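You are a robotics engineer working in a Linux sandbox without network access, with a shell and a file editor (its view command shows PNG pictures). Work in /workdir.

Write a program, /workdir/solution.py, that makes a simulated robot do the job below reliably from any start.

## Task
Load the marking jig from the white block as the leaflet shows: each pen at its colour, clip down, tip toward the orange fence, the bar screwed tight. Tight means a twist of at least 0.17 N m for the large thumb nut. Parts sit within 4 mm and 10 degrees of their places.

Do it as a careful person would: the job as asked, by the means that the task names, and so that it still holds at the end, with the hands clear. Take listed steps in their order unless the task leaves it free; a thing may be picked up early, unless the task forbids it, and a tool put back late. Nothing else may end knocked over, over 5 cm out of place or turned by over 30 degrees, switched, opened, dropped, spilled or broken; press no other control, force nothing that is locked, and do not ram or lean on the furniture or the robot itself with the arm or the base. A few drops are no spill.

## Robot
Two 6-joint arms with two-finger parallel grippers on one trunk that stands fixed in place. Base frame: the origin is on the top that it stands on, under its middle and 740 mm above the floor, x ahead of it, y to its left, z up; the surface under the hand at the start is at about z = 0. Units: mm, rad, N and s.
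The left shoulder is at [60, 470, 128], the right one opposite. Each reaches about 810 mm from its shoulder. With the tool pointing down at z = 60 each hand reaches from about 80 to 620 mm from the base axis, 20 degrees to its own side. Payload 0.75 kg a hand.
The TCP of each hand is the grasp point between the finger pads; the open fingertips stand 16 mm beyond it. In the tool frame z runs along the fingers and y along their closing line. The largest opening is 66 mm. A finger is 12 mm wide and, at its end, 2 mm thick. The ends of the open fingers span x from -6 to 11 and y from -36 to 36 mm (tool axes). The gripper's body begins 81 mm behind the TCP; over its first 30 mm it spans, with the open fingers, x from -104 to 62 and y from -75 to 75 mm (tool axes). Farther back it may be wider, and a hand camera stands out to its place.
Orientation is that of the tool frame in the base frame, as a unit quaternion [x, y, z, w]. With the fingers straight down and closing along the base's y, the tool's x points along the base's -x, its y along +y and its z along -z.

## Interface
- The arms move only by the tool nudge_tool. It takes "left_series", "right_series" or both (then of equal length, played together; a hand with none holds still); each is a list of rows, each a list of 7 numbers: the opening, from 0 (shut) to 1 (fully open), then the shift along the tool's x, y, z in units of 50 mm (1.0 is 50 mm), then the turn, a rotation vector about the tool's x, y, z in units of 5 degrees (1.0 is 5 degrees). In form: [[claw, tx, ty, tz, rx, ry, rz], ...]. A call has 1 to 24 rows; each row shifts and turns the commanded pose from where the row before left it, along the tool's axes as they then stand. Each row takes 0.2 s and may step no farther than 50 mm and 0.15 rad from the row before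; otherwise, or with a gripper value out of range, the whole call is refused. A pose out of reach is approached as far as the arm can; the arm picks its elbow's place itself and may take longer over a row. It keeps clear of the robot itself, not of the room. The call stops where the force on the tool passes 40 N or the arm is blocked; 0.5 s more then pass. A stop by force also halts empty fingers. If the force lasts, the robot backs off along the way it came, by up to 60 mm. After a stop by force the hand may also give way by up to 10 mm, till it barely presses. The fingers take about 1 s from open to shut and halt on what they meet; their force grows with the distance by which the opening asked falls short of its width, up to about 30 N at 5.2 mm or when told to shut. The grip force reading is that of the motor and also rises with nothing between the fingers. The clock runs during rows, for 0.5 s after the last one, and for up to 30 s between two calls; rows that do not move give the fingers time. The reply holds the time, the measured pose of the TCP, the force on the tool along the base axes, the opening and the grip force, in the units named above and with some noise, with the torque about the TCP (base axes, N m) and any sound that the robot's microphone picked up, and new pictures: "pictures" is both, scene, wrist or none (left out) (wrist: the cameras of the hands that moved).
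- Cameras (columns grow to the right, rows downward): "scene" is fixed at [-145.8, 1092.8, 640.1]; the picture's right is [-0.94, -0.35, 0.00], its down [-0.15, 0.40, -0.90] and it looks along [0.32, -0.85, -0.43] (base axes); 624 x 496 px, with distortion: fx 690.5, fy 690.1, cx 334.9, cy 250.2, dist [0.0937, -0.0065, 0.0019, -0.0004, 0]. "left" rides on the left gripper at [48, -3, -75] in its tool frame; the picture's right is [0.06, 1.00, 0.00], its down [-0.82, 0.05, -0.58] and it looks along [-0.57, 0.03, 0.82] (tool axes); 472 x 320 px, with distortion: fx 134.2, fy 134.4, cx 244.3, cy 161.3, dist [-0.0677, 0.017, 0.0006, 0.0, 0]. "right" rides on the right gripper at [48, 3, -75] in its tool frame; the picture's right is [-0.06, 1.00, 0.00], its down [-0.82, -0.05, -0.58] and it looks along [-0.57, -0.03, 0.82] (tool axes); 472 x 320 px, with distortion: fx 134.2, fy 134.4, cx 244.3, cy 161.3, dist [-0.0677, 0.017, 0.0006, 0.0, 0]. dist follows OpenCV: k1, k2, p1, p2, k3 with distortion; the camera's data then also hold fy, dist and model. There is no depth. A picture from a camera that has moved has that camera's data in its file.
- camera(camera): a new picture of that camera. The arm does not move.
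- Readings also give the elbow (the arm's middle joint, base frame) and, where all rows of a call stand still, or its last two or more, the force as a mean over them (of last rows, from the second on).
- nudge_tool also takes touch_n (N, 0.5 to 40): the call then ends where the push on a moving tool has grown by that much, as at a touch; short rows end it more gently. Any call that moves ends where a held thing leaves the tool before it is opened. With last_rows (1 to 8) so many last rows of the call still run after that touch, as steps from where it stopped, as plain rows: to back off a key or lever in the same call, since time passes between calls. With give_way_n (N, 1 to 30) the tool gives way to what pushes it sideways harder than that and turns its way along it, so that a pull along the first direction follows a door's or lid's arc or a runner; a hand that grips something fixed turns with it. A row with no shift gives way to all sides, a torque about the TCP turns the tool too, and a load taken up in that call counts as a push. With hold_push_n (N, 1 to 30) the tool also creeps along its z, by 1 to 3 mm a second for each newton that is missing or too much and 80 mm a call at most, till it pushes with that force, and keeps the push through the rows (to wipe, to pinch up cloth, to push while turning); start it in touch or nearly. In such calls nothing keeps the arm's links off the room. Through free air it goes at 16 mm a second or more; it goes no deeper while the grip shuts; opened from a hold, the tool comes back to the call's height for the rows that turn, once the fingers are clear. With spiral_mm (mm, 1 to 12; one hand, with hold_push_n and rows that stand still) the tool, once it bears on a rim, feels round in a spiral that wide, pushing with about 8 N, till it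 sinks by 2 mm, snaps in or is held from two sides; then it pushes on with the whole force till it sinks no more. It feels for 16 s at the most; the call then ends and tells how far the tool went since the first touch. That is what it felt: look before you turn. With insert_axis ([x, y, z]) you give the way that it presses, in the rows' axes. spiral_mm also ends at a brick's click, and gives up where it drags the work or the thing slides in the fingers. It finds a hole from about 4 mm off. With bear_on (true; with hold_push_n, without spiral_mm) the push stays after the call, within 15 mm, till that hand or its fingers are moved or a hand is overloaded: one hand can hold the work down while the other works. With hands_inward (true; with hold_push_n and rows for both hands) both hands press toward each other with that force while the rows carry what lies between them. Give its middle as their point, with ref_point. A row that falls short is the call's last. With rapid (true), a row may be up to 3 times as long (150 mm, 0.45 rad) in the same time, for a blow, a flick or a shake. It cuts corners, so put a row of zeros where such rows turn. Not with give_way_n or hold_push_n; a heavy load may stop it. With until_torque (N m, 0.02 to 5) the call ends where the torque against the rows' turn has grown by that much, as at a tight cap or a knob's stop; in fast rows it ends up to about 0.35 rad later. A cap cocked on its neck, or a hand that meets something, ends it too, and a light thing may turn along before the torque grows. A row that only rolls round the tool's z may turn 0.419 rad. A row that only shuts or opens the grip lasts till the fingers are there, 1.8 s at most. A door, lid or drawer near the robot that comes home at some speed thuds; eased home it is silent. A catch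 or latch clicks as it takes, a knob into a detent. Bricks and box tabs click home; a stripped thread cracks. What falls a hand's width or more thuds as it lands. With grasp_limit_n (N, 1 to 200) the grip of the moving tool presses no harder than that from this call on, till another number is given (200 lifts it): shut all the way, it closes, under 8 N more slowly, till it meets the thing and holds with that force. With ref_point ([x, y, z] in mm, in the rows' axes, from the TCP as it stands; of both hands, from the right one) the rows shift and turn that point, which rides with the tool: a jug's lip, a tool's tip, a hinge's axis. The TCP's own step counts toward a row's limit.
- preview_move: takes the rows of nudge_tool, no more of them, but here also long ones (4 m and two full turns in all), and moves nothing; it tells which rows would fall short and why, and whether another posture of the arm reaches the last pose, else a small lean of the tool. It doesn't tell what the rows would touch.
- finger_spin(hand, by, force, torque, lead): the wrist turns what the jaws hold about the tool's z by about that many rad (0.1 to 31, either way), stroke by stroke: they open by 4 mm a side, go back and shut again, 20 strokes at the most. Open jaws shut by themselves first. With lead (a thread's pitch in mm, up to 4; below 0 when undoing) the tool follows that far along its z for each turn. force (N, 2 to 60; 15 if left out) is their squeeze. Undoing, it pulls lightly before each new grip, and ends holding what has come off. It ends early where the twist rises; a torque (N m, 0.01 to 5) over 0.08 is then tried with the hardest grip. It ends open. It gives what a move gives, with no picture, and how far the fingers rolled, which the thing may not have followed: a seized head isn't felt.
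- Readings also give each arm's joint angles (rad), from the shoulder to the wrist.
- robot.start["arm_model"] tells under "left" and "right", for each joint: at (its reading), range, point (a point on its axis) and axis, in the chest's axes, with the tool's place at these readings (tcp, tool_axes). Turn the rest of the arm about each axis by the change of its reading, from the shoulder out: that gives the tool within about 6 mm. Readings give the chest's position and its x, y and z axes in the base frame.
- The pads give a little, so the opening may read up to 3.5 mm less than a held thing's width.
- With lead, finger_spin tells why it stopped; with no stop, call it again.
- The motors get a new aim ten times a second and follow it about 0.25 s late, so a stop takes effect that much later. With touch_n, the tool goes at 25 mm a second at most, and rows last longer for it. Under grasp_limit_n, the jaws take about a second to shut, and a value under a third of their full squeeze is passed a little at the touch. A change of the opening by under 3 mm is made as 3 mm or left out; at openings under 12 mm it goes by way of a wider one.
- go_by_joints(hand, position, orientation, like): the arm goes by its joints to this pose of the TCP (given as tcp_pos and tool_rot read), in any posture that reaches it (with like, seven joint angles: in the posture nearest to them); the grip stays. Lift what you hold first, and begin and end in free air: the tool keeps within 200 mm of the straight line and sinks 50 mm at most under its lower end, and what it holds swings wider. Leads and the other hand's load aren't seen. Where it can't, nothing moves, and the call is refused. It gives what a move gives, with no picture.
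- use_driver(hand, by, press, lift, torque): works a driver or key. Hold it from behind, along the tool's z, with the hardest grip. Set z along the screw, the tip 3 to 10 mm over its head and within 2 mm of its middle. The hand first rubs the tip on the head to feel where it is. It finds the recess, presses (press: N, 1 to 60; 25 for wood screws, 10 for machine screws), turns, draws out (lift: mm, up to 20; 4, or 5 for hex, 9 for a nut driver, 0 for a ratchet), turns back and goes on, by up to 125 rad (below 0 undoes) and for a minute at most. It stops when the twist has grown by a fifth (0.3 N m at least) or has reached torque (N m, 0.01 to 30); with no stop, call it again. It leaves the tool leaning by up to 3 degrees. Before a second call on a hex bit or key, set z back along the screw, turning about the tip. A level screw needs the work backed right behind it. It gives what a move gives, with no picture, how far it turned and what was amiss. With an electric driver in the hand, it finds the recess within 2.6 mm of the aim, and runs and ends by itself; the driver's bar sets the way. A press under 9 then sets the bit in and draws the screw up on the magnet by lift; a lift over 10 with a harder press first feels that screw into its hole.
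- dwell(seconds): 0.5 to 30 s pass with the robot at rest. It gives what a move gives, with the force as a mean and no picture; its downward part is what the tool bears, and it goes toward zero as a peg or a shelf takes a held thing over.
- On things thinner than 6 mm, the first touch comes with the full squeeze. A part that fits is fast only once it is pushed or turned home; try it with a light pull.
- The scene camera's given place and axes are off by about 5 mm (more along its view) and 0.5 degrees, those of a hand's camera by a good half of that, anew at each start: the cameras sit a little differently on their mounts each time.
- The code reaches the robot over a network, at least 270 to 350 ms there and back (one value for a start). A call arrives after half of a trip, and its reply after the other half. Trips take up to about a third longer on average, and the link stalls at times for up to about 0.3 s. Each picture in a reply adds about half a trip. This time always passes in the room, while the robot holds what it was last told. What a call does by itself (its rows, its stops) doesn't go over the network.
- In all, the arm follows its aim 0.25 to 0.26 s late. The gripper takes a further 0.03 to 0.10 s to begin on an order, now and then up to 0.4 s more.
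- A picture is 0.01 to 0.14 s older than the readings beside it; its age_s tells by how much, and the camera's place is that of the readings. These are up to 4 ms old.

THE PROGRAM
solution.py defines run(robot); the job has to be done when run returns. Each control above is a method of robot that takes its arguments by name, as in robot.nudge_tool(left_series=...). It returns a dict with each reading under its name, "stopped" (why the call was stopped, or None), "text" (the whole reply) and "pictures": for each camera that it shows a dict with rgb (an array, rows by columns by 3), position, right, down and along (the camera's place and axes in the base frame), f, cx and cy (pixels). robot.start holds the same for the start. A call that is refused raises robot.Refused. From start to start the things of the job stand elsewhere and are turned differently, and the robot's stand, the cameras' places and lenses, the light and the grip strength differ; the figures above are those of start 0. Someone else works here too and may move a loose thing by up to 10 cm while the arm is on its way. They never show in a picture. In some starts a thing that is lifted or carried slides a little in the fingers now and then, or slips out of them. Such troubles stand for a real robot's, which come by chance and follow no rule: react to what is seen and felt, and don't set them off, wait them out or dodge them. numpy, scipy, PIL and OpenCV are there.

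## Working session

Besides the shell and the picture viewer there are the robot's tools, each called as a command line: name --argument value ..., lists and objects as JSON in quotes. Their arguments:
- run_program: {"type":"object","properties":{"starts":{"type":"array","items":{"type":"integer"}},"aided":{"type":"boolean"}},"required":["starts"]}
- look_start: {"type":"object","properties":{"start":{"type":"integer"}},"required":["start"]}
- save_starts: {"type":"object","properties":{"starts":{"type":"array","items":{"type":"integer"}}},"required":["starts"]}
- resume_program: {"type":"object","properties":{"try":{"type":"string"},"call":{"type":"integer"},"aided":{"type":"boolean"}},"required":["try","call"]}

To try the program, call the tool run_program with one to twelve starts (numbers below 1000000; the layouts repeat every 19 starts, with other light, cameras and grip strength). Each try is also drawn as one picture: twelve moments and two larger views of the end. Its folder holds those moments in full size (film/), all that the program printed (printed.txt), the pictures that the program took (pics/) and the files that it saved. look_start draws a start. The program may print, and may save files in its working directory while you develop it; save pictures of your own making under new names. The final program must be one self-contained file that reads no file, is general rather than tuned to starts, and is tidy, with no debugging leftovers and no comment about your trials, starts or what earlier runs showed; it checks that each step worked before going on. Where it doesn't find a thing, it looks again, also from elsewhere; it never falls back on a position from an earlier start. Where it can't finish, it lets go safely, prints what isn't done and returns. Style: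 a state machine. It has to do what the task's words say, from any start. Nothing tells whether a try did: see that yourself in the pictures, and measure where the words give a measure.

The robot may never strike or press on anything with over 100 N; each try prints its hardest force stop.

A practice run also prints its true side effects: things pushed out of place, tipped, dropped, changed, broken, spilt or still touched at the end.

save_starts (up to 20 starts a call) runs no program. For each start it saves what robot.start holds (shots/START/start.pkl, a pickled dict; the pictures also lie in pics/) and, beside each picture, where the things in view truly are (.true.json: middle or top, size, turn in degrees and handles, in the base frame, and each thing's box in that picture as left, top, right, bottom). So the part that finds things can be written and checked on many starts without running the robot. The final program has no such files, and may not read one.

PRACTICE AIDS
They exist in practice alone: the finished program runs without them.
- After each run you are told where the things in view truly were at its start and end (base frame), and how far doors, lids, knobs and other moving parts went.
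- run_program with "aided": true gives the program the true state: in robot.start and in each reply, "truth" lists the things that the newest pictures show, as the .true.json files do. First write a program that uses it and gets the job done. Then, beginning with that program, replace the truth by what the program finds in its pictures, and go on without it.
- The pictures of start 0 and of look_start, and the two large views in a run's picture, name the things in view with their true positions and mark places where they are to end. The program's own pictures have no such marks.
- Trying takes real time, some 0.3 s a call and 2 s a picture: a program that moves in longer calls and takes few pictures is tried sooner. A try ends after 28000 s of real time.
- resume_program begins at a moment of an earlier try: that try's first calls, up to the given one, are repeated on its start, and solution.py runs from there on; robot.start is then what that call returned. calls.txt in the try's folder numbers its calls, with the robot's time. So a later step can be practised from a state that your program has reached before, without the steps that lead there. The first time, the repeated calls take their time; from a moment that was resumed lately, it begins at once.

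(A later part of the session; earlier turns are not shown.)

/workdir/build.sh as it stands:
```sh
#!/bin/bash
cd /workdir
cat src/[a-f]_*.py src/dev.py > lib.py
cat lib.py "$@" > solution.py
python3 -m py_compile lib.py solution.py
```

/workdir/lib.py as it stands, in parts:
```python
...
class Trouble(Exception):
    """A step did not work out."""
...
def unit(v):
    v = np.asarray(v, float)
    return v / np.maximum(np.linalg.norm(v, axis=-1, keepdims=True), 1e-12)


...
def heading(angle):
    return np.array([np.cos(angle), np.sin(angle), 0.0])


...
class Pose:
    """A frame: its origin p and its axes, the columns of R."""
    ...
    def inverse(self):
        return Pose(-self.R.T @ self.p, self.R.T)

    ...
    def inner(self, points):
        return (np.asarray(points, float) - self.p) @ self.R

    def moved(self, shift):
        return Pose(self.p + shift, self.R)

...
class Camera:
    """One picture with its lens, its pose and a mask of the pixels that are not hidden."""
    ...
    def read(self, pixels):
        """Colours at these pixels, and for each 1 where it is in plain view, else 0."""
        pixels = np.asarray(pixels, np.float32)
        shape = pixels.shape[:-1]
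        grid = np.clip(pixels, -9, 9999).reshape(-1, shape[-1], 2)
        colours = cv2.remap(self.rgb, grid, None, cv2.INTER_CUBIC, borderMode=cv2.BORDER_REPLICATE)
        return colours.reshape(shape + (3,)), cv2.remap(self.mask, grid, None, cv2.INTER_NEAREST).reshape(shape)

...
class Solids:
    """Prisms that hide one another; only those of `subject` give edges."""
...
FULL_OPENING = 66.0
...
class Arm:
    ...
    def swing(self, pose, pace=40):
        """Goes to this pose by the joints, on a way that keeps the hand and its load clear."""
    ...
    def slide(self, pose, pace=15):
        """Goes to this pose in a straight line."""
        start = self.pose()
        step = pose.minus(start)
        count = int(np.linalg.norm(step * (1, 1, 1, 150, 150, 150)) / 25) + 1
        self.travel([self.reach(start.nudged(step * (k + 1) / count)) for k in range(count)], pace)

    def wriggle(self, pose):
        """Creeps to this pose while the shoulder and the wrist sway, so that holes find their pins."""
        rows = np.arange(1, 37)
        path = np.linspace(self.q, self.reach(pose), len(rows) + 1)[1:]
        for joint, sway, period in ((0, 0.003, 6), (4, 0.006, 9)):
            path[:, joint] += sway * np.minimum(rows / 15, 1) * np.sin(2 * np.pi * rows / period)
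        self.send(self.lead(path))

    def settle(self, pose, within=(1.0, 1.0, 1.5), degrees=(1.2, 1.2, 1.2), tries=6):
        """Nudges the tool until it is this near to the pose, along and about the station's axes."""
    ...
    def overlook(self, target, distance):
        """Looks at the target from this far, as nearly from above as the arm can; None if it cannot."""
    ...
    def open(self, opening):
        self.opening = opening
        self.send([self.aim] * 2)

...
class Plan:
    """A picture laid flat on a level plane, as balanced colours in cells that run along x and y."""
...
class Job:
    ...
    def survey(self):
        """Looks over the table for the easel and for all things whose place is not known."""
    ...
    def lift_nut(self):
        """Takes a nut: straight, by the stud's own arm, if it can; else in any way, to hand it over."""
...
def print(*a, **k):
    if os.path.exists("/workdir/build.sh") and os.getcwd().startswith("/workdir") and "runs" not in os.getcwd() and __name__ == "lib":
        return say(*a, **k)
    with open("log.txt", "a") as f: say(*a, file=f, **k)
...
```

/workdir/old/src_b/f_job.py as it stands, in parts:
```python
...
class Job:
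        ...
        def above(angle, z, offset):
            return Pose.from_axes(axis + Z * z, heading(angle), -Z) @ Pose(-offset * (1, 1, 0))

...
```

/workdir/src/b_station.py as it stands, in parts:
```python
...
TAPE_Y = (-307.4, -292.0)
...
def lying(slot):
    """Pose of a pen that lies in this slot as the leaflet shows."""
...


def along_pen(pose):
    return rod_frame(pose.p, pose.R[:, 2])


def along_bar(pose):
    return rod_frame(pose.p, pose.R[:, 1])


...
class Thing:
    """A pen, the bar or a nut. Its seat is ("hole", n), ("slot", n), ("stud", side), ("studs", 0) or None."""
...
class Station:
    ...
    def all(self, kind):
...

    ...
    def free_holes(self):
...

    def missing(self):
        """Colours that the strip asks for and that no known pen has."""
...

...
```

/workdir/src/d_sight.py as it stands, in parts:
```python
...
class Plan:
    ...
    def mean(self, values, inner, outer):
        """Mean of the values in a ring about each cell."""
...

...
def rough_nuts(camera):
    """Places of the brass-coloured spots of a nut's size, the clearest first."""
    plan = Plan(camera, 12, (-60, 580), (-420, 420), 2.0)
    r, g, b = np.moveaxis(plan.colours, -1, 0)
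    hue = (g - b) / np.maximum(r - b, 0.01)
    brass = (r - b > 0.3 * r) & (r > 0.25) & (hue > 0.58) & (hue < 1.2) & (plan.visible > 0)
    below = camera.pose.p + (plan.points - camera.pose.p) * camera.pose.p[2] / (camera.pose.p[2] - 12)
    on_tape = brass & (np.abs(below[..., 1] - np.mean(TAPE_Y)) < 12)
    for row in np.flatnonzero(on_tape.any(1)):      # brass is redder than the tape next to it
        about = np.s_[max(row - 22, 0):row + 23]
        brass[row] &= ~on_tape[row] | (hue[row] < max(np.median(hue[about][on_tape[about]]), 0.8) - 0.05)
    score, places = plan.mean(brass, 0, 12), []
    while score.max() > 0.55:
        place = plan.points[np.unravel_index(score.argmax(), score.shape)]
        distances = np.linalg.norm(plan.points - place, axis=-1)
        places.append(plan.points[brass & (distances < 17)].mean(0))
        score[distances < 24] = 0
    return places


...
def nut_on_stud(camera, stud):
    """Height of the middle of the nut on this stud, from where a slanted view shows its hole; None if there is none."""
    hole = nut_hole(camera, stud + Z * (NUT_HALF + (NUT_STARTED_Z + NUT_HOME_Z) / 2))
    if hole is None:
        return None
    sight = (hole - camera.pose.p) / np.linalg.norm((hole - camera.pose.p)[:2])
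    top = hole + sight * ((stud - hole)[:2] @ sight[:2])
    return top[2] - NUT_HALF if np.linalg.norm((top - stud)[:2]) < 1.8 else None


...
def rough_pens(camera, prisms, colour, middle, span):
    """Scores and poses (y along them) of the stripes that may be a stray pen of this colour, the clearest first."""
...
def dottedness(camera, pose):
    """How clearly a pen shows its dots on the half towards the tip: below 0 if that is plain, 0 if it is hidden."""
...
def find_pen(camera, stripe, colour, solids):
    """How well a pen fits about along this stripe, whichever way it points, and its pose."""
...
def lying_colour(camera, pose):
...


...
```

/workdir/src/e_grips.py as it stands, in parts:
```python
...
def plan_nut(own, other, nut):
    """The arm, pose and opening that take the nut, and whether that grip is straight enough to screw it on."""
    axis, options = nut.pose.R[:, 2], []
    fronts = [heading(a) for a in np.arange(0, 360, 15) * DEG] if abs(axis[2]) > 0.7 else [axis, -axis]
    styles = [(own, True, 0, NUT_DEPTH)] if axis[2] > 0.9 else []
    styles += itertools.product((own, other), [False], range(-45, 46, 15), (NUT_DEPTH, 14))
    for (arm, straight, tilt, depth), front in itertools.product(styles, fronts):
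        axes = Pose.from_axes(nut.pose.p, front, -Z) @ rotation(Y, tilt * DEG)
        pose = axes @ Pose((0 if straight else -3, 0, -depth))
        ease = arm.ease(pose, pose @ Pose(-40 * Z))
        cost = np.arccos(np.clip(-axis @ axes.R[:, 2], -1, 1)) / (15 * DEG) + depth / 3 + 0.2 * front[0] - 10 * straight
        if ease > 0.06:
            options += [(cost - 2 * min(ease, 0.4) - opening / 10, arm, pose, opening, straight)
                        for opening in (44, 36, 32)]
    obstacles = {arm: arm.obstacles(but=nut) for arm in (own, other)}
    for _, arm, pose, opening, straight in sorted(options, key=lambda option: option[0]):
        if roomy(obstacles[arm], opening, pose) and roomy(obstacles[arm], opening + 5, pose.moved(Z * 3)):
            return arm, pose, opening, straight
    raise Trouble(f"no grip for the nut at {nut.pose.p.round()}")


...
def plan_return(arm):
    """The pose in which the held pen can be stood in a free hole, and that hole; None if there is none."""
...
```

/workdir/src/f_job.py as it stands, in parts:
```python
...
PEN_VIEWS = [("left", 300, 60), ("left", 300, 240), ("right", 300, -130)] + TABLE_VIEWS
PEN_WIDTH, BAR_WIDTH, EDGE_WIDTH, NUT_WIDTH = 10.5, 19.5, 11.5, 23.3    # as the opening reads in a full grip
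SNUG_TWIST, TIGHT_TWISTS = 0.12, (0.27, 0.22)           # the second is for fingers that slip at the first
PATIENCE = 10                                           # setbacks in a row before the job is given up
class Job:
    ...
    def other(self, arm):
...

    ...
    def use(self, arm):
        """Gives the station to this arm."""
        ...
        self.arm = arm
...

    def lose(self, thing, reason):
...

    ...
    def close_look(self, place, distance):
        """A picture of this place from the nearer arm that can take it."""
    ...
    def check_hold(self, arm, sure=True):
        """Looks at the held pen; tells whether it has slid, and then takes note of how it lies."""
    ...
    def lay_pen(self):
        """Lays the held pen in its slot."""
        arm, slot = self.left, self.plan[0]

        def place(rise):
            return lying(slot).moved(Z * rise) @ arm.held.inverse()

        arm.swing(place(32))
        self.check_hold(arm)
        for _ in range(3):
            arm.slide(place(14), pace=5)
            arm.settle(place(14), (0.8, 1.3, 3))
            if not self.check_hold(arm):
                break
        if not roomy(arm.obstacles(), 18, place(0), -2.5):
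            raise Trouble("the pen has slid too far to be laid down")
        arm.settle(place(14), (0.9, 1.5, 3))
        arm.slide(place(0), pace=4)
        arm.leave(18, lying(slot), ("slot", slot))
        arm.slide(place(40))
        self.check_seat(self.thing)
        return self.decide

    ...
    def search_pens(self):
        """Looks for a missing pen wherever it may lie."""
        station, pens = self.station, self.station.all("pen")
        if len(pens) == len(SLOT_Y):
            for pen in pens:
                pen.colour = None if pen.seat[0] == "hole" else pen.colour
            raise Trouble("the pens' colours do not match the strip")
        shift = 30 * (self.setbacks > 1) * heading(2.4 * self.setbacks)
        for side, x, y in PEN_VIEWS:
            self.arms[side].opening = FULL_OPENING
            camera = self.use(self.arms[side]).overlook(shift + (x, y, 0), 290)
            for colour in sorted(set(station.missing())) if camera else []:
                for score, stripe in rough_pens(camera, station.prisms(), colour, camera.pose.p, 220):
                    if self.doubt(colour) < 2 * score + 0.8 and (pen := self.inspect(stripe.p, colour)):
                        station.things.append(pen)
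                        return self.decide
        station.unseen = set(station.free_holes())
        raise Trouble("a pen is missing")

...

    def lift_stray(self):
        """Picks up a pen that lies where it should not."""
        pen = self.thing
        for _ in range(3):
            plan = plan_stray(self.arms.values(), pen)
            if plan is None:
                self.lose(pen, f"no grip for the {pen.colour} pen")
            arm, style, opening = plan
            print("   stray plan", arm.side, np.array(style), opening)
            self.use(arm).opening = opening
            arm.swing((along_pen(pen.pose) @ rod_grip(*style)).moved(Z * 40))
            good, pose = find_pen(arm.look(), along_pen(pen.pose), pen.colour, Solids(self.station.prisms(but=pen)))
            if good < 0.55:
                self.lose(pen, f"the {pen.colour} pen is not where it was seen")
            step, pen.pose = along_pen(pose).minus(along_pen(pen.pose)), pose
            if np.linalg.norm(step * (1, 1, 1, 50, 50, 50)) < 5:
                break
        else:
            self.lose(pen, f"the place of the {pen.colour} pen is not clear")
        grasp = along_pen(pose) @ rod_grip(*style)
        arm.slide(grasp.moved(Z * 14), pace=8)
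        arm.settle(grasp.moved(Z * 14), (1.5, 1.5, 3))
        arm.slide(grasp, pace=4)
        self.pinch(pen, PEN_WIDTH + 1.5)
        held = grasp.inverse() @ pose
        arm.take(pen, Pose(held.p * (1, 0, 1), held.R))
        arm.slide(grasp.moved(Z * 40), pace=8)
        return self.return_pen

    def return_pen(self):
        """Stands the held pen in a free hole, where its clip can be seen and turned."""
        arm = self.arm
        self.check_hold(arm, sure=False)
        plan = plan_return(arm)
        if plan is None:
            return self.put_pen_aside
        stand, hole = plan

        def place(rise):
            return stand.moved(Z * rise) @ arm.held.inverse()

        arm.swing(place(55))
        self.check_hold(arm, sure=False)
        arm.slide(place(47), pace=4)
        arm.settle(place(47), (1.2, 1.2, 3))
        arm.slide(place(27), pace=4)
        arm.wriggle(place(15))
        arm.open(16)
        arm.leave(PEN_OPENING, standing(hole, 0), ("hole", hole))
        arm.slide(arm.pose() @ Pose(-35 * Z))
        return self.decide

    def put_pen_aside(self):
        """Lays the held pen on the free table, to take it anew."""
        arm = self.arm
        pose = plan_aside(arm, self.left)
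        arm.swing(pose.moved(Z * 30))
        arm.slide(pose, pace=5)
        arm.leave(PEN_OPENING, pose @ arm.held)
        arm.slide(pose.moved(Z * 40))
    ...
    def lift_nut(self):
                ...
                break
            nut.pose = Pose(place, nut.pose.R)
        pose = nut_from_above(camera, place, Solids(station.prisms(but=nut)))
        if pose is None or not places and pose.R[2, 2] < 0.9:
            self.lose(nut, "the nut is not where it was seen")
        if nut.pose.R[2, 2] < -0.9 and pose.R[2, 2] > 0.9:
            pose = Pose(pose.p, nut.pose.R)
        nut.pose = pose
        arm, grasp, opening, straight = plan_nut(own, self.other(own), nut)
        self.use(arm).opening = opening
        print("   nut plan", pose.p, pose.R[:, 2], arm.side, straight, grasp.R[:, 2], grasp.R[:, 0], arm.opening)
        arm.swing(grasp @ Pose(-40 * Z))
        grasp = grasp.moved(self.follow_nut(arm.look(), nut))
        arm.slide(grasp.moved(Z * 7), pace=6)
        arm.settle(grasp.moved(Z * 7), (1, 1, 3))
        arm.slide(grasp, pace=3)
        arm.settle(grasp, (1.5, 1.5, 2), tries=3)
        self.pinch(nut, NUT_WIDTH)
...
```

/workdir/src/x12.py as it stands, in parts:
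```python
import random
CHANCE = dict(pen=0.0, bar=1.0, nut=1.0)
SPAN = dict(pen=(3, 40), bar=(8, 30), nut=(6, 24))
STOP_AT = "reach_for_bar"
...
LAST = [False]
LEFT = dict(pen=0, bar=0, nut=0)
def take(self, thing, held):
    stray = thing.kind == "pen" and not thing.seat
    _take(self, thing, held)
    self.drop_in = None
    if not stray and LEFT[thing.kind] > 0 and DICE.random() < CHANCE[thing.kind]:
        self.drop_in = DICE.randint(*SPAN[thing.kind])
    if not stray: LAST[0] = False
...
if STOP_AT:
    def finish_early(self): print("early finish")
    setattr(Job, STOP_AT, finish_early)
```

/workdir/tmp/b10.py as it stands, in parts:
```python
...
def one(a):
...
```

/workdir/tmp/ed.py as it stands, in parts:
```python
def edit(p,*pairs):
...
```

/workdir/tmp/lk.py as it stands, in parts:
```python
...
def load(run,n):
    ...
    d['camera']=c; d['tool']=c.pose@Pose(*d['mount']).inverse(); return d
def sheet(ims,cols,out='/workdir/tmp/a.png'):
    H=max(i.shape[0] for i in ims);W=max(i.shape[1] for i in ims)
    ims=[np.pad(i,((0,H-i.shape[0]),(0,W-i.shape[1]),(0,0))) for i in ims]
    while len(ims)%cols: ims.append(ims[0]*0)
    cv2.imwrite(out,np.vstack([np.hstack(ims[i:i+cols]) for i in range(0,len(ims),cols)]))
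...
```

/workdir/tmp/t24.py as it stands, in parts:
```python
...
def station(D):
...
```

```bash
cd /workdir && cp -r src old/src_039 && cat > tmp/e1.py <<'EOF'
import sys; sys.path.insert(0,'/workdir/tmp')
from ed import edit
edit('/workdir/src/f_job.py',
('''        """Lays the held pen in its slot."""
        arm, slot = self.left, self.plan[0]

        def place(rise):
            return lying(slot).moved(Z * rise) @ arm.held.inverse()
''','''        """Lays the held pen in its slot; it comes down anew if its clip or an end has caught on something."""
        arm, slot = self.left, self.plan[0]

        def place(rise):
            return lying(slot).moved(Z * rise - X * PEN_CREEP) @ arm.held.inverse()
'''),
('''        arm.settle(place(14), (0.9, 1.5, 3))
        arm.slide(place(0), pace=4)
''','''        for attempt in range(3):
            if attempt:
                arm.slide(place(14), pace=5)
            arm.settle(place(14), (0.9, 1.5, 3))
            arm.slide(place(0), pace=4)
            print("   down", arm.pose().p - place(0).p)
            if arm.pose().p[2] < place(3.5).p[2]:
                break
'''),
('''SNUG_TWIST, TIGHT''','''PEN_CREEP = 0.7                                         # how far a pen creeps towards the fence as it is laid down
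SNUG_TWIST, TIGHT'''),
(('''        shift = 30 * (self.setbacks > 1) * heading(2.4 * self.setbacks)
''','''    def lift_stray(self):'''),
'''        shift, inspected = 30 * (self.setbacks > 1) * heading(2.4 * self.setbacks), []
        for side, x, y in PEN_VIEWS:
            self.arms[side].opening = FULL_OPENING
            camera = self.use(self.arms[side]).overlook(shift + (x, y, 0), 290)
            for colour in sorted(set(station.missing())) if camera else []:
                places = [stripe.p for _, stripe in rough_pens(camera, station.prisms(), colour, camera.pose.p, 220)]
                for place in places:
                    if all(np.linalg.norm(place - other) > 30 for tried, other in inspected if tried == colour):
                        inspected.append((colour, place))
                        if pen := self.inspect(place, colour):
                            station.things.append(pen)
                            return self.decide
        station.unseen = set(station.free_holes())
        raise Trouble("a pen is missing")

    def inspect(self, place, colour):
        """A pen of this colour that a close look shows about this place, if there is one.

        Shadows and the jig's teeth can look like the untinted pens, so these have to show their dots."""
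        best = (0.85 if colour in ("grey", "black") else 0.55) - 0.02 * self.setbacks, None
        with contextlib.suppress(Trouble):
            camera, prisms = self.close_look(place, 180), self.station.prisms()
            for score, stripe in rough_pens(camera, prisms, colour, place, 100):
                good, pose = find_pen(camera, stripe, colour, Solids(prisms))
                known = any(same_line(pen.pose, pose) for pen in self.station.all("pen"))
                clearness = good + 0.5 * score + 3 * dottedness(camera, pose)
                print("   clearness", round(clearness, 2), known)
                if good > 0.45 and clearness > best[0] and not known and lying_colour(camera, pose) == colour:
                    best = clearness, Thing("pen", pose, colour)
        return best[1]

'''),
(('''        """Stands the held pen in a free hole, where its clip can be seen and turned."""
''','''        arm.open(16)
'''),
'''        """Stands the held pen in a free hole, where its clip can be seen and turned.

        The camera cannot tell well how far from it the tip is, so the tip feels for the hole along that line."""
        arm, taken = self.arm, self.arm.held
        self.check_hold(arm, sure=False)
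        arm.held = taken
        plan = plan_return(arm)
        if plan is None:
            return self.put_pen_aside
        stand, hole = plan

        def place(rise, further=0):
            pose = stand.moved(Z * rise) @ arm.held.inverse()
            return pose.moved(further * unit(pose.R[:, 2] * (1, 1, 0)))

        arm.swing(place(58))
        self.check_hold(arm, sure=False)
        for further in (0, -6, 6, -12, 12):
            arm.slide(place(49, further), pace=4)
            arm.settle(place(49, further), (1.2, 1.2, 3))
            arm.slide(place(29, further), pace=4)
            print("   into hole", further, arm.pose().p - place(29, further).p)
            if arm.pose().p[2] < place(35).p[2]:
                break
            arm.slide(place(52, further), pace=4)
        else:
            raise Trouble("the pen does not go into the hole")
        arm.wriggle(place(15, further))
'''),
('''        arm, grasp, opening, straight = plan_nut(own, self.other(own), nut)
''','''        plan = plan_nut(own, self.other(own), nut)
        if plan is None:
            self.lose(nut, f"no grip for the nut at {pose.p.round()}")
        arm, grasp, opening, straight = plan
'''))
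edit('/workdir/src/e_grips.py',
('''    raise Trouble(f"no grip for the nut at {nut.pose.p.round()}")
''','''    return None
'''),
('''    """The arm, pose and opening that take the nut, and whether that grip is straight enough to screw it on."""''',
'''    """The arm, pose and opening that take the nut, and whether that grip is straight enough to screw it on; or None."""'''))
edit('/workdir/src/b_station.py',
('''def along_bar(pose):''','''def same_line(pen, other):
    """Whether two poses of a pen lie along one another, seen from above."""
    across, along, _ = along_pen(pen).inner(other.p)
    return abs(across) < 6 and abs(along) < 60 and abs(pen.R[:, 2] @ other.R[:, 2]) > 0.97


def along_bar(pose):'''))
edit('/workdir/src/d_sight.py',
(('''    on_tape = brass & (np.abs(below''','''    score, places = plan.mean(brass'''),
'''    aside = np.abs(below[..., 1] - np.mean(TAPE_Y))
    on_tape, widths = brass & (aside < 12), (brass & (aside < 22)).sum(1) * plan.cell
    in_view = (plan.visible > 0).all(1, where=aside < 12)
    for row in np.flatnonzero(on_tape.any(1)):      # a nut is wider or redder than the tape next to it
        about = np.s_[max(row - 22, 0):row + 23]
        if not in_view[row] or widths[row] < np.median(widths[about][in_view[about]]) + 7:
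            brass[row] &= ~on_tape[row] | (hue[row] < np.median(hue[about][on_tape[about]]) - 0.05)
'''))
EOF
cat tmp/ed.py; python3 tmp/e1.py && ./build.sh && sed -n '/def return_pen/,/def put_pen_aside/p' src/f_job.py && cat > tmp/t28.py <<'EOF'
import sys; sys.path.insert(0,'/workdir/tmp')
from lk import *
for n,d in pickle.load(open('/workdir/tmp/c142.pkl','rb')):
    c=Camera.__new__(Camera); c.__dict__.update(d); c.pose=Pose(*c.pose); c.rgb=c.rgb.astype(np.float32); c.mask=c.mask.astype(np.float32)
    print(n,[q[:2].round().tolist() for q in rough_nuts(c)])
EOF
python3 tmp/t28.py
```

```text
def edit(p,*pairs):
    s=open(p).read()
    for a,b in pairs:
        if isinstance(a,tuple):
            i=s.index(a[0]); j=s.index(a[1],i) if a[1] else len(s); s=s[:i]+b+s[j:]
        else:
            assert s.count(a)==1,(p,a,s.count(a)); s=s.replace(a,b)
    open(p,'w').write(s)
    def return_pen(self):
        """Stands the held pen in a free hole, where its clip can be seen and turned.

        The camera cannot tell well how far from it the tip is, so the tip feels for the hole along that line."""
        arm, taken = self.arm, self.arm.held
        self.check_hold(arm, sure=False)
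        arm.held = taken
        plan = plan_return(arm)
        if plan is None:
            return self.put_pen_aside
        stand, hole = plan

        def place(rise, further=0):
            pose = stand.moved(Z * rise) @ arm.held.inverse()
            return pose.moved(further * unit(pose.R[:, 2] * (1, 1, 0)))

        arm.swing(place(58))
        self.check_hold(arm, sure=False)
        for further in (0, -6, 6, -12, 12):
            arm.slide(place(49, further), pace=4)
            arm.settle(place(49, further), (1.2, 1.2, 3))
            arm.slide(place(29, further), pace=4)
            print("   into hole", further, arm.pose().p - place(29, further).p)
            if arm.pose().p[2] < place(35).p[2]:
                break
            arm.slide(place(52, further), pace=4)
        else:
            raise Trouble("the pen does not go into the hole")
        arm.wriggle(place(15, further))
        arm.open(16)
        arm.leave(PEN_OPENING, standing(hole, 0), ("hole", hole))
        arm.slide(arm.pose() @ Pose(-35 * Z))
        return self.decide

    def put_pen_aside(self):
445 [[572.0, -299.0]]
453 []
461 [[565.0, -296.0]]
470 []
478 []
486 [[137.0, -294.0]]
489 [[119.0, -130.0]]
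575 [[341.0, -138.0]]
578 [[380.0, -142.0], [183.0, -251.0]]
583 [[183.0, -248.0]]
586 [[346.0, -193.0]]
591 [[183.0, -250.0]]
594 [[184.0, -251.0]]
598 [[185.0, -251.0]]
```

```bash
cd /workdir && cat > tmp/t29.py <<'EOF'
import sys; sys.path.insert(0,'/workdir/tmp')
from lk import *
import re, lib
from multiprocessing import Pool
def variant(camera,mode,extra=7):
    plan = Plan(camera, 12, (-60, 580), (-420, 420), 2.0)
    r, g, b = np.moveaxis(plan.colours, -1, 0)
    hue = (g - b) / np.maximum(r - b, 0.01)
    brass = (r - b > 0.3 * r) & (r > 0.25) & (hue > 0.58) & (hue < 1.2) & (plan.visible > 0)
    below = camera.pose.p + (plan.points - camera.pose.p) * camera.pose.p[2] / (camera.pose.p[2] - 12)
    aside = np.abs(below[..., 1] - np.mean(TAPE_Y))
    on_tape, widths = brass & (aside < 12), (brass & (aside < 22)).sum(1) * plan.cell
    in_view = (plan.visible > 0).all(1, where=aside < 12)
    for row in np.flatnonzero(on_tape.any(1)):
        about = np.s_[max(row - 22, 0):row + 23]
        wide = in_view[row] and widths[row] >= np.median(widths[about][in_view[about]]) + extra
        med=np.median(hue[about][on_tape[about]])
        if mode=='old': brass[row] &= ~on_tape[row] | (hue[row] < max(med,0.8) - 0.05)
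        elif mode=='both': brass[row] &= ~on_tape[row] | wide | (hue[row] < med - 0.05)
        elif mode=='width': brass[row] &= ~on_tape[row] | wide
        elif mode=='two':
            sides=[hue[s][on_tape[s]] for s in (np.s_[max(row-22,0):row],np.s_[row+1:row+23])]
            lim=min(np.median(s) if len(s)>60 else 0 for s in sides)
            brass[row] &= ~on_tape[row] | wide | (hue[row] < lim - 0.05)
    score, places = plan.mean(brass, 0, 12), []
    while score.max() > 0.55:
        place = plan.points[np.unravel_index(score.argmax(), score.shape)]
        distances = np.linalg.norm(plan.points - place, axis=-1)
        places.append(plan.points[brass & (distances < 17)].mean(0))
        score[distances < 24] = 0
    return places
MODES=[('old',7),('both',7),('two',7),('width',7),('width',5),('width',3),('two',5)]
def job(a):
    d,n,T=a
    if d=='x':
        c=Camera.__new__(Camera); c.__dict__.update(n); c.pose=Pose(*c.pose); c.rgb=c.rgb.astype(np.float32); c.mask=c.mask.astype(np.float32); T=[np.array(t) for t in T]
    else:
        D=load(d,n); c=D['camera']
        if not D['truth']: return np.zeros((len(MODES),3))
        T=[t['centre'] for t in D['truth'] if 'nut' in t['name'] and t['centre'][2]<30]
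    T=[t for t in T if abs(t[1]+300)<26]; out=[]
    for m in MODES:
        P=[p for p in variant(c,*m) if abs(p[1]+300)<30]
        out.append((sum(any(np.linalg.norm((p-t)[:2])<20 for p in P) for t in T),len(T),sum(all(np.linalg.norm((p-t)[:2])>25 for t in T) for p in P if abs(p[1]+300)<14)))
    return np.array(out)
if __name__=='__main__':
    jobs=[]
    for f in sorted(glob.glob('/workdir/runs/0[34]*/log.txt')):
        if int(f.split('/')[-2][:3])<33: continue
        txt=open(f).read()
        for m in list(re.finditer(r'== survey.*?(?=\n==)',txt,re.S))[:3]: jobs+=[(f[:-8],int(x),None) for x in re.findall(r'look (\d+) ',m.group(0))]
    print(len(jobs)); P=Pool(2)
    print(dict(zip(MODES,sum(P.map(job,jobs)).tolist())))
    jobs=[]
    for f in sorted(glob.glob('/workdir/runs/0[34]*/log.txt')):
        if int(f.split('/')[-2][:3])<33: continue
        for m in re.finditer(r'== lift_nut[^\n]*\nlook (\d+)',open(f).read()): jobs.append((f[:-8],int(m[1]),None))
    print(len(jobs),dict(zip(MODES,sum(P.map(job,jobs)).tolist())))
    jobs=[('x',d,[(135,-292,8)] if n<500 else []) for n,d in pickle.load(open('/workdir/tmp/c142.pkl','rb')) if n not in (461,470)]
    print(dict(zip(MODES,sum(P.map(job,jobs)).tolist())))
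EOF
timeout 560 python3 tmp/t29.py
```

```text
252
{('old', 7): [60, 108, 6], ('both', 7): [60, 108, 6], ('two', 7): [60, 108, 6], ('width', 7): [47, 108, 6], ('width', 5): [56, 108, 6], ('width', 3): [59, 108, 11], ('two', 5): [60, 108, 6]}
151 {('old', 7): [24, 29, 0], ('both', 7): [24, 29, 2], ('two', 7): [24, 29, 2], ('width', 7): [22, 29, 2], ('width', 5): [23, 29, 5], ('width', 3): [24, 29, 6], ('two', 5): [24, 29, 5]}
{('old', 7): [1, 5, 36], ('both', 7): [1, 5, 1], ('two', 7): [1, 5, 0], ('width', 7): [1, 5, 0], ('width', 5): [1, 5, 0], ('width', 3): [1, 5, 0], ('two', 5): [1, 5, 0]}
```

```bash
cd /workdir && sed -i "s/^MODES=.*/MODES=[('old',7),('two',99),('both',99),('two',9)]/" tmp/t29.py && timeout 560 python3 tmp/t29.py
```

```text
252
{('old', 7): [60, 108, 6], ('two', 99): [53, 108, 0], ('both', 99): [60, 108, 0], ('two', 9): [57, 108, 5]}
151 {('old', 7): [24, 29, 0], ('two', 99): [23, 29, 0], ('both', 99): [23, 29, 0], ('two', 9): [24, 29, 1]}
{('old', 7): [1, 5, 36], ('two', 99): [1, 5, 0], ('both', 99): [1, 5, 1], ('two', 9): [1, 5, 0]}
```

```bash
cd /workdir && sed -i "s/^MODES=.*/MODES=[('both',11),('both',14),('both',18)]/" tmp/t29.py && timeout 560 python3 tmp/t29.py
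```

```text
252
{('both', 11): [60, 108, 2], ('both', 14): [60, 108, 0], ('both', 18): [60, 108, 0]}
151 {('both', 11): [24, 29, 0], ('both', 14): [24, 29, 0], ('both', 18): [23, 29, 0]}
{('both', 11): [1, 5, 1], ('both', 14): [1, 5, 1], ('both', 18): [1, 5, 1]}
```

```bash
cd /workdir && python3 - <<'EOF'
import sys; sys.path.insert(0,'/workdir/tmp')
from ed import edit
edit('/workdir/src/d_sight.py',
("[in_view[about]]) + 7:","[in_view[about]]) + 14:"),
("# a nut is wider or redder than the tape next to it","# a nut is redder than the tape next to it, or much wider"))
s=open('/workdir/src/x12.py').read()
s=s.replace("CHANCE = dict(pen=0.0, bar=1.0, nut=1.0)","CHANCE = dict(pen=0.7, bar=0.0, nut=0.0)").replace("LEFT = dict(pen=0, bar=0, nut=0)","LEFT = dict(pen=2, bar=0, nut=0)")
s=s.replace("if not stray and LEFT[thing.kind] > 0","if not stray and thing.colour in ('grey', 'black') and LEFT[thing.kind] > 0")
s=s.replace("""    def finish_early(self): print("early finish")
""","""    _stop = getattr(Job, STOP_AT)
    def finish_early(self):
        if not self.pens_checked: return _stop(self)
        print("early finish")
""")
open('/workdir/src/x15.py','w').write(s)
EOF
./build.sh src/x15.py
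```

```text
(no output)
```

run_program --starts '[142,148,149,150,151,152,153,154]' --aided true

```text
start 142: the program ran to its end; ended at 1340 s after 652 calls; force stops 2, the hardest at 50 N; side effects: none; picture: runs/041_start142/film.png
truly, at the start (base frame, mm): thick pen middle [301.0, 231.0, 76.0], turned 8.0 degrees; thick pen middle [259.0, 280.0, 76.0], turned -14.0 degrees; thick pen middle [385.0, 230.0, 76.0], turned 20.0 degrees; thick pen middle [385.0, 279.0, 76.0], turned 0.0 degrees; thick pen middle [259.0, 231.0, 76.0], turned -6.0 degrees; thick pen middle [301.0, 279.0, 76.0], turned 12.0 degrees; thick pen middle [427.0, 232.0, 76.0], turned -18.0 degrees; thick pen middle [343.0, 231.0, 76.0], turned 5.0 degrees; thick pen middle [427.0, 278.0, 76.0], turned 16.0 degrees; thick pen middle [343.0, 279.0, 76.0], turned -9.0 degrees; clamp bar middle [460.0, 0.0, 22.0], turned -90.0 degrees; large thumb nut middle [120.0, -136.0, 8.0], turned 171.0 degrees; large thumb nut middle [135.0, -292.0, 8.0], turned -152.0 degrees; leaflet middle [588.0, -17.0, 133.0], turned -91.0 degrees; ink refill middle [354.0, -386.0, 52.0], turned -90.0 degrees; ink refill middle [304.0, -386.0, 52.0], turned -90.0 degrees
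truly, at the end (base frame, mm): thick pen middle [313.0, 117.0, 27.0], turned 90.0 degrees; thick pen middle [312.0, 65.0, 27.0], turned 90.0 degrees; thick pen middle [313.0, 91.0, 27.0], turned 90.0 degrees; thick pen middle [312.0, 13.0, 27.0], turned 90.0 degrees; thick pen middle [311.0, 39.0, 27.0], turned -90.0 degrees; thick pen middle [310.0, -39.0, 27.0], turned -90.0 degrees; thick pen middle [314.0, -13.0, 27.0], turned -90.0 degrees; thick pen middle [311.0, -65.0, 27.0], turned -90.0 degrees; thick pen middle [311.0, -117.0, 27.0], turned -90.0 degrees; thick pen middle [311.0, -91.0, 27.0], turned -90.0 degrees; clamp bar middle [460.0, 0.0, 22.0], turned -90.0 degrees; large thumb nut middle [120.0, -136.0, 8.0], turned 171.0 degrees; large thumb nut middle [135.0, -292.0, 8.0], turned -152.0 degrees; ink refill middle [254.0, -386.0, 52.0], turned -90.0 degrees; pen grip middle [255.0, -445.0, 33.0], turned -80.0 degrees; pen grip middle [305.0, -445.0, 33.0], turned -60.0 degrees
lift_pen: TEST DROP grey row 5 at [343. 279. 112.] [ 0.    0.01 -1.  ] w 10.6
return_pen: stopped in row 5 (left hand): the force on the tool passed its limit at 50 N (the readings are from after the stop); the commanded pose is
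return_pen: stopped in row 4 (left hand): the force on the tool passed its limit at 47 N (the readings are from after the stop); the commanded pose is
lift_pen: TEST DROP black row 6 at [345. 231. 121.] [-0.01 -0.   -1.  ] w 10.2
return_pen: stopped in row 8 (left hand): the held thing left the tool; the commanded pose is now the measured one
lift_stray: the grey pen is not where it was seen
early finish
early finish

start 148: the program ran to its end; ended at 3893 s after 1962 calls; force stops 0; side effects: none; picture: runs/041_start148/film.png
truly, at the start (base frame, mm): thick pen middle [301.0, 231.0, 76.0], turned 8.0 degrees; thick pen middle [259.0, 280.0, 76.0], turned -14.0 degrees; thick pen middle [385.0, 230.0, 76.0], turned 20.0 degrees; thick pen middle [385.0, 279.0, 76.0], turned 0.0 degrees; thick pen middle [259.0, 231.0, 76.0], turned -6.0 degrees; thick pen middle [301.0, 279.0, 76.0], turned 12.0 degrees; thick pen middle [427.0, 232.0, 76.0], turned -18.0 degrees; thick pen middle [343.0, 231.0, 76.0], turned 5.0 degrees; thick pen middle [427.0, 278.0, 76.0], turned 16.0 degrees; thick pen middle [343.0, 279.0, 76.0], turned -9.0 degrees; clamp bar middle [448.0, 48.0, 22.0], turned -96.0 degrees; large thumb nut middle [191.0, -94.0, 8.0], turned 44.0 degrees; large thumb nut middle [116.0, -291.0, 8.0], turned -1.0 degrees; leaflet middle [618.0, 22.0, 133.0], turned -92.0 degrees; ink refill middle [304.0, -386.0, 52.0], turned -90.0 degrees; ink refill middle [254.0, -386.0, 52.0], turned -90.0 degrees
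truly, at the end (base frame, mm): thick pen middle [312.0, 117.0, 27.0], turned -90.0 degrees; thick pen middle [312.0, 65.0, 27.0], turned 90.0 degrees; thick pen middle [313.0, 91.0, 27.0], turned 90.0 degrees; thick pen middle [312.0, 13.0, 27.0], turned 90.0 degrees; thick pen middle [313.0, 39.0, 27.0], turned 90.0 degrees; thick pen middle [312.0, -39.0, 27.0], turned -90.0 degrees; thick pen middle [313.0, -13.0, 27.0], turned 90.0 degrees; thick pen middle [310.0, -65.0, 27.0], turned -90.0 degrees; thick pen middle [312.0, -91.0, 27.0], turned -90.0 degrees; thick pen middle [430.0, 61.0, 36.0], turned 92.0 degrees; clamp bar middle [448.0, 48.0, 22.0], turned -96.0 degrees; large thumb nut middle [191.0, -94.0, 8.0], turned 44.0 degrees; large thumb nut middle [116.0, -291.0, 8.0], turned -1.0 degrees; ink refill middle [254.0, -386.0, 52.0], turned -90.0 degrees; ink refill middle [304.0, -386.0, 52.0], turned -90.0 degrees; ink refill middle [354.0, -386.0, 52.0], turned -90.0 degrees
lay_pen: TEST DROP grey row 15 at [404.  38.  83.] [ 0.79  0.37 -0.49] w 0.0
lift_stray: the grey pen is not where it was seen
lay_pen: TEST DROP grey row 13 at [393. 115. 105.] [ 0.62  0.43 -0.66] w 0.0
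search_pens: a pen is missing
turn_pen: the left fingers shut to 0.0 mm instead of 10.5
recover: the left hand finds no clear way to [260. 330. 300.]
turn_pen: the left fingers shut to 0.7 mm instead of 10.5
Not done: slot 10, the bar, the right nut, the left nut

start 149: the program ran to its end; ended at 2106 s after 1037 calls; force stops 0; side effects: none; picture: runs/041_start149/film.png
truly, at the start (base frame, mm): thick pen middle [301.0, 231.0, 76.0], turned 8.0 degrees; thick pen middle [259.0, 280.0, 76.0], turned -14.0 degrees; thick pen middle [385.0, 230.0, 76.0], turned 20.0 degrees; thick pen middle [385.0, 279.0, 76.0], turned 0.0 degrees; thick pen middle [259.0, 231.0, 76.0], turned -6.0 degrees; thick pen middle [301.0, 279.0, 76.0], turned 12.0 degrees; thick pen middle [427.0, 232.0, 76.0], turned -18.0 degrees; thick pen middle [343.0, 231.0, 76.0], turned 5.0 degrees; thick pen middle [427.0, 279.0, 76.0], turned 16.0 degrees; thick pen middle [343.0, 280.0, 76.0], turned -9.0 degrees; clamp bar middle [441.0, -26.0, 15.0], turned -104.0 degrees; large thumb nut middle [308.0, -294.0, 8.0], turned 17.0 degrees; large thumb nut middle [136.0, -274.0, 8.0], turned -45.0 degrees; leaflet middle [611.0, 35.0, 133.0], turned -91.0 degrees; ink refill middle [304.0, -386.0, 52.0], turned -90.0 degrees; ink refill middle [254.0, -386.0, 52.0], turned -90.0 degrees
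truly, at the end (base frame, mm): thick pen middle [312.0, 117.0, 27.0], turned 90.0 degrees; thick pen middle [313.0, 65.0, 27.0], turned -90.0 degrees; thick pen middle [312.0, 91.0, 27.0], turned -90.0 degrees; thick pen middle [312.0, 13.0, 27.0], turned -90.0 degrees; thick pen middle [313.0, 39.0, 27.0], turned 90.0 degrees; thick pen middle [311.0, -39.0, 27.0], turned -90.0 degrees; thick pen middle [312.0, -13.0, 27.0], turned 90.0 degrees; thick pen middle [311.0, -65.0, 27.0], turned 90.0 degrees; thick pen middle [312.0, -117.0, 27.0], turned -90.0 degrees; thick pen middle [312.0, -91.0, 27.0], turned -90.0 degrees; clamp bar middle [441.0, -26.0, 15.0], turned -104.0 degrees; large thumb nut middle [308.0, -294.0, 8.0], turned 17.0 degrees; large thumb nut middle [136.0, -274.0, 8.0], turned -45.0 degrees; ink refill middle [254.0, -386.0, 52.0], turned -90.0 degrees; pen grip middle [255.0, -445.0, 33.0], turned -80.0 degrees; pen grip middle [305.0, -445.0, 33.0], turned -60.0 degrees
lay_pen: TEST DROP grey row 2 at [429. 280. 175.] [ 0.01  0.02 -1.  ] w 0.0
lay_pen: TEST DROP grey row 13 at [391. 127. 132.] [ 0.61  0.38 -0.69] w 0.0
lift_stray: the place of the grey pen is not clear
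search_pens: a pen is missing
lift_stray: the place of the grey pen is not clear
search_pens: a pen is missing
lift_stray: the left fingers shut to 0.0 mm instead of 12.0
early finish

start 150: the program ran to its end; ended at 2876 s after 1453 calls; force stops 0; side effects: none; picture: runs/041_start150/film.png
truly, at the start (base frame, mm): thick pen middle [301.0, 231.0, 76.0], turned 8.0 degrees; thick pen middle [259.0, 280.0, 76.0], turned -14.0 degrees; thick pen middle [385.0, 230.0, 76.0], turned 20.0 degrees; thick pen middle [385.0, 279.0, 76.0], turned 0.0 degrees; thick pen middle [259.0, 231.0, 76.0], turned -6.0 degrees; thick pen middle [301.0, 279.0, 76.0], turned 12.0 degrees; thick pen middle [427.0, 232.0, 76.0], turned -18.0 degrees; thick pen middle [343.0, 231.0, 76.0], turned 5.0 degrees; thick pen middle [427.0, 279.0, 76.0], turned 16.0 degrees; thick pen middle [343.0, 280.0, 76.0], turned -9.0 degrees; clamp bar middle [460.0, 0.0, 22.0], turned -90.0 degrees; large thumb nut middle [421.0, -193.0, 8.0], turned 173.0 degrees; large thumb nut middle [335.0, -181.0, 13.0], turned 165.0 degrees; leaflet middle [605.0, 75.0, 133.0], turned -95.0 degrees; ink refill middle [304.0, -386.0, 52.0], turned -90.0 degrees; ink refill middle [254.0, -386.0, 52.0], turned -90.0 degrees
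truly, at the end (base frame, mm): thick pen middle [312.0, 117.0, 27.0], turned 90.0 degrees; thick pen middle [313.0, 65.0, 27.0], turned 90.0 degrees; thick pen middle [312.0, 91.0, 27.0], turned 90.0 degrees; thick pen middle [313.0, 13.0, 27.0], turned -90.0 degrees; thick pen middle [313.0, 39.0, 27.0], turned 90.0 degrees; thick pen middle [312.0, -39.0, 27.0], turned -90.0 degrees; thick pen middle [312.0, -13.0, 27.0], turned 90.0 degrees; thick pen middle [311.0, -65.0, 27.0], turned -90.0 degrees; thick pen middle [164.0, 195.0, 5.0], turned -91.0 degrees; thick pen middle [314.0, -117.0, 27.0], turned -90.0 degrees; clamp bar middle [460.0, 0.0, 22.0], turned -90.0 degrees; large thumb nut middle [421.0, -193.0, 8.0], turned 173.0 degrees; large thumb nut middle [335.0, -181.0, 13.0], turned 165.0 degrees; ink refill middle [254.0, -386.0, 52.0], turned -90.0 degrees; ink refill middle [304.0, -386.0, 52.0], turned -90.0 degrees; ink refill middle [354.0, -386.0, 52.0], turned -90.0 degrees
lay_pen: nudge_tool was refused: the rows must be a list of 1 to 24 entries
lift_pen: TEST DROP grey row 4 at [428. 280. 104.] [-0.    0.01 -1.  ] w 10.6
return_pen: the pen does not lie in the fingers as it should
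lift_stray: the grey pen is not where it was seen
lift_stray: the grey pen is not where it was seen
lift_stray: the grey pen is not where it was seen
lift_stray: the grey pen is not where it was seen
Not done: slot 9, the bar, the right nut, the left nut

start 151: the program ran to its end; ended at 897 s after 429 calls; force stops 0; side effects: none; picture: runs/041_start151/film.png
truly, at the start (base frame, mm): thick pen middle [301.0, 231.0, 76.0], turned 8.0 degrees; thick pen middle [259.0, 280.0, 76.0], turned -14.0 degrees; thick pen middle [385.0, 230.0, 76.0], turned 20.0 degrees; thick pen middle [385.0, 279.0, 76.0], turned 0.0 degrees; thick pen middle [259.0, 231.0, 76.0], turned -6.0 degrees; thick pen middle [301.0, 279.0, 76.0], turned 12.0 degrees; thick pen middle [427.0, 232.0, 76.0], turned -18.0 degrees; thick pen middle [343.0, 231.0, 76.0], turned 5.0 degrees; thick pen middle [427.0, 278.0, 76.0], turned 16.0 degrees; thick pen middle [343.0, 279.0, 76.0], turned -9.0 degrees; clamp bar middle [460.0, 0.0, 22.0], turned -90.0 degrees; large thumb nut middle [157.0, -77.0, 8.0], turned -111.0 degrees; large thumb nut middle [191.0, -202.0, 8.0], turned 109.0 degrees; pen grip middle [405.0, -445.0, 33.0], turned -70.0 degrees; ink refill middle [404.0, -386.0, 52.0], turned -90.0 degrees; pen grip middle [355.0, -445.0, 33.0], turned -90.0 degrees
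truly, at the end (base frame, mm): thick pen middle [313.0, 117.0, 27.0], turned 90.0 degrees; thick pen middle [313.0, 65.0, 27.0], turned 90.0 degrees; thick pen middle [311.0, 91.0, 27.0], turned 90.0 degrees; thick pen middle [311.0, 13.0, 27.0], turned -90.0 degrees; thick pen middle [313.0, 39.0, 27.0], turned 90.0 degrees; thick pen middle [313.0, -39.0, 27.0], turned 90.0 degrees; thick pen middle [312.0, -13.0, 27.0], turned -90.0 degrees; thick pen middle [311.0, -65.0, 27.0], turned 90.0 degrees; thick pen middle [310.0, -117.0, 27.0], turned -90.0 degrees; thick pen middle [311.0, -91.0, 27.0], turned 90.0 degrees; clamp bar middle [460.0, 0.0, 22.0], turned -90.0 degrees; large thumb nut middle [157.0, -77.0, 8.0], turned -111.0 degrees; large thumb nut middle [191.0, -202.0, 8.0], turned 109.0 degrees; ink refill middle [254.0, -386.0, 52.0], turned -90.0 degrees; ink refill middle [304.0, -386.0, 52.0], turned -90.0 degrees; pen grip middle [255.0, -445.0, 33.0], turned -80.0 degrees
lay_pen: TEST DROP grey row 0 at [310. -91.  36.] [ 1. -0. -0.] w 10.6
lay_pen: TEST DROP grey row 1 at [429. 274. 130.] [ 0.02  0.03 -1.  ] w 10.6
return_pen: the pen does not lie in the fingers as it should
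put_pen_aside: stopped in row 5 (left hand): the held thing left the tool; the commanded pose is now the measured one
early finish

start 152: the program ran to its end; ended at 888 s after 435 calls; force stops 0; side effects: none; picture: runs/041_start152/film.png
truly, at the start (base frame, mm): thick pen middle [251.0, 281.0, 76.0], turned 8.0 degrees; thick pen middle [209.0, 330.0, 76.0], turned -14.0 degrees; thick pen middle [335.0, 280.0, 76.0], turned 20.0 degrees; thick pen middle [335.0, 329.0, 76.0], turned 0.0 degrees; thick pen middle [209.0, 281.0, 76.0], turned -6.0 degrees; thick pen middle [251.0, 329.0, 76.0], turned 12.0 degrees; thick pen middle [377.0, 282.0, 76.0], turned -18.0 degrees; thick pen middle [293.0, 281.0, 76.0], turned 5.0 degrees; thick pen middle [377.0, 328.0, 76.0], turned 16.0 degrees; thick pen middle [293.0, 329.0, 76.0], turned -9.0 degrees; clamp bar middle [403.0, 45.0, 22.0], turned -90.0 degrees; large thumb nut middle [395.0, -204.0, 8.0], turned 79.0 degrees; large thumb nut middle [155.0, -211.0, 8.0], turned 26.0 degrees; pen grip middle [355.0, -395.0, 33.0], turned -70.0 degrees; ink refill middle [354.0, -336.0, 52.0], turned -90.0 degrees; pen grip middle [305.0, -395.0, 33.0], turned -90.0 degrees
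truly, at the end (base frame, mm): thick pen middle [261.0, 167.0, 27.0], turned 90.0 degrees; thick pen middle [262.0, 115.0, 27.0], turned 90.0 degrees; thick pen middle [263.0, 141.0, 27.0], turned 90.0 degrees; thick pen middle [261.0, 63.0, 27.0], turned 90.0 degrees; thick pen middle [262.0, 89.0, 27.0], turned -90.0 degrees; thick pen middle [260.0, 11.0, 27.0], turned 90.0 degrees; thick pen middle [263.0, 37.0, 27.0], turned -90.0 degrees; thick pen middle [262.0, -15.0, 27.0], turned -90.0 degrees; thick pen middle [262.0, -67.0, 27.0], turned 90.0 degrees; thick pen middle [262.0, -41.0, 27.0], turned 90.0 degrees; clamp bar middle [403.0, 45.0, 22.0], turned -90.0 degrees; large thumb nut middle [395.0, -204.0, 8.0], turned 79.0 degrees; large thumb nut middle [155.0, -211.0, 8.0], turned 26.0 degrees; ink refill middle [204.0, -336.0, 52.0], turned -90.0 degrees; ink refill middle [254.0, -336.0, 52.0], turned -90.0 degrees; ink refill middle [304.0, -336.0, 52.0], turned -90.0 degrees
lay_pen: TEST DROP grey row 0 at [431. 280. 131.] [ 0.01  0.01 -1.  ] w 10.7
return_pen: the pen does not lie in the fingers as it should
return_pen: the pen does not lie in the fingers as it should
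put_pen_aside: stopped in row 5 (left hand): the held thing left the tool; the commanded pose is now the measured one
lay_pen: nudge_tool was refused: the rows must be a list of 1 to 24 entries
early finish

start 153: the program ran to its end; ended at 2907 s after 1513 calls; force stops 0; side effects: none; picture: runs/041_start153/film.png
truly, at the start (base frame, mm): thick pen middle [301.0, 231.0, 76.0], turned 8.0 degrees; thick pen middle [259.0, 280.0, 76.0], turned -14.0 degrees; thick pen middle [385.0, 230.0, 76.0], turned 20.0 degrees; thick pen middle [385.0, 279.0, 76.0], turned 0.0 degrees; thick pen middle [259.0, 231.0, 76.0], turned -6.0 degrees; thick pen middle [301.0, 279.0, 76.0], turned 12.0 degrees; thick pen middle [427.0, 232.0, 76.0], turned -18.0 degrees; thick pen middle [343.0, 231.0, 76.0], turned 5.0 degrees; thick pen middle [427.0, 278.0, 76.0], turned 16.0 degrees; thick pen middle [343.0, 279.0, 76.0], turned -9.0 degrees; clamp bar middle [460.0, 0.0, 22.0], turned -90.0 degrees; large thumb nut middle [417.0, -150.0, 8.0], turned -87.0 degrees; large thumb nut middle [230.0, -281.0, 8.0], turned 86.0 degrees; leaflet middle [586.0, 13.0, 133.0], turned -91.0 degrees; ink refill middle [304.0, -386.0, 52.0], turned -90.0 degrees; ink refill middle [254.0, -386.0, 52.0], turned -90.0 degrees
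truly, at the end (base frame, mm): thick pen middle [311.0, 117.0, 27.0], turned -90.0 degrees; thick pen middle [312.0, 65.0, 27.0], turned 90.0 degrees; thick pen middle [312.0, 91.0, 27.0], turned -90.0 degrees; thick pen middle [312.0, 13.0, 27.0], turned -90.0 degrees; thick pen middle [313.0, 39.0, 27.0], turned -90.0 degrees; thick pen middle [312.0, -39.0, 27.0], turned -90.0 degrees; thick pen middle [313.0, -13.0, 27.0], turned 90.0 degrees; thick pen middle [310.0, -65.0, 27.0], turned -90.0 degrees; thick pen middle [408.0, 86.0, 8.0], turned 180.0 degrees; thick pen middle [311.0, -117.0, 27.0], turned -90.0 degrees; clamp bar middle [460.0, 0.0, 22.0], turned -90.0 degrees; large thumb nut middle [417.0, -150.0, 8.0], turned -87.0 degrees; large thumb nut middle [230.0, -281.0, 8.0], turned 86.0 degrees; ink refill middle [254.0, -386.0, 52.0], turned -90.0 degrees; ink refill middle [304.0, -386.0, 52.0], turned -90.0 degrees; ink refill middle [354.0, -386.0, 52.0], turned -90.0 degrees
lay_pen: TEST DROP grey row 1 at [ 313. -120.   46.] [1.   0.01 0.01] w 0.0
lay_pen: TEST DROP grey row 9 at [426. 172. 137.] [ 0.32  0.38 -0.87] w 0.0
lift_stray: no grip for the grey pen
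lift_stray: the grey pen is not where it was seen
lift_stray: no grip for the grey pen
lift_stray: no grip for the grey pen
lift_stray: no grip for the grey pen
Not done: slot 9, the bar, the right nut, the left nut

start 154: the program ran to its end; ended at 1167 s after 571 calls; force stops 0; side effects: none; picture: runs/041_start154/film.png
truly, at the start (base frame, mm): thick pen middle [301.0, 331.0, 76.0], turned 8.0 degrees; thick pen middle [259.0, 380.0, 76.0], turned -14.0 degrees; thick pen middle [385.0, 330.0, 76.0], turned 20.0 degrees; thick pen middle [385.0, 379.0, 76.0], turned 0.0 degrees; thick pen middle [259.0, 331.0, 76.0], turned -6.0 degrees; thick pen middle [301.0, 379.0, 76.0], turned 12.0 degrees; thick pen middle [427.0, 332.0, 76.0], turned -18.0 degrees; thick pen middle [343.0, 331.0, 76.0], turned 5.0 degrees; thick pen middle [427.0, 378.0, 76.0], turned 16.0 degrees; thick pen middle [343.0, 379.0, 76.0], turned -9.0 degrees; clamp bar middle [460.0, 100.0, 22.0], turned -90.0 degrees; large thumb nut middle [94.0, -58.0, 8.0], turned -146.0 degrees; large thumb nut middle [194.0, 86.0, 8.0], turned -110.0 degrees; pen grip middle [405.0, -345.0, 33.0], turned -70.0 degrees; pen grip middle [355.0, -345.0, 33.0], turned -90.0 degrees; pen grip middle [305.0, -345.0, 33.0], turned -60.0 degrees
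truly, at the end (base frame, mm): thick pen middle [314.0, 217.0, 27.0], turned 90.0 degrees; thick pen middle [313.0, 165.0, 27.0], turned 90.0 degrees; thick pen middle [312.0, 191.0, 27.0], turned 90.0 degrees; thick pen middle [313.0, 113.0, 27.0], turned -90.0 degrees; thick pen middle [313.0, 139.0, 27.0], turned 90.0 degrees; thick pen middle [313.0, 61.0, 27.0], turned -90.0 degrees; thick pen middle [311.0, 87.0, 27.0], turned -90.0 degrees; thick pen middle [312.0, 35.0, 27.0], turned -90.0 degrees; thick pen middle [313.0, -17.0, 27.0], turned 90.0 degrees; thick pen middle [311.0, 9.0, 27.0], turned -90.0 degrees; clamp bar middle [460.0, 100.0, 22.0], turned -90.0 degrees; large thumb nut middle [94.0, -58.0, 8.0], turned -146.0 degrees; large thumb nut middle [194.0, 86.0, 8.0], turned -110.0 degrees; ink refill middle [254.0, -286.0, 52.0], turned -90.0 degrees; ink refill middle [304.0, -286.0, 52.0], turned -90.0 degrees; ink refill middle [354.0, -286.0, 52.0], turned -90.0 degrees
lay_pen: TEST DROP grey row 0 at [311. -92.  59.] [1.   0.01 0.01] w 0.0
lay_pen: TEST DROP grey row 7 at [412. 212. 151.] [ 0.08  0.36 -0.93] w 0.0
early finish
```

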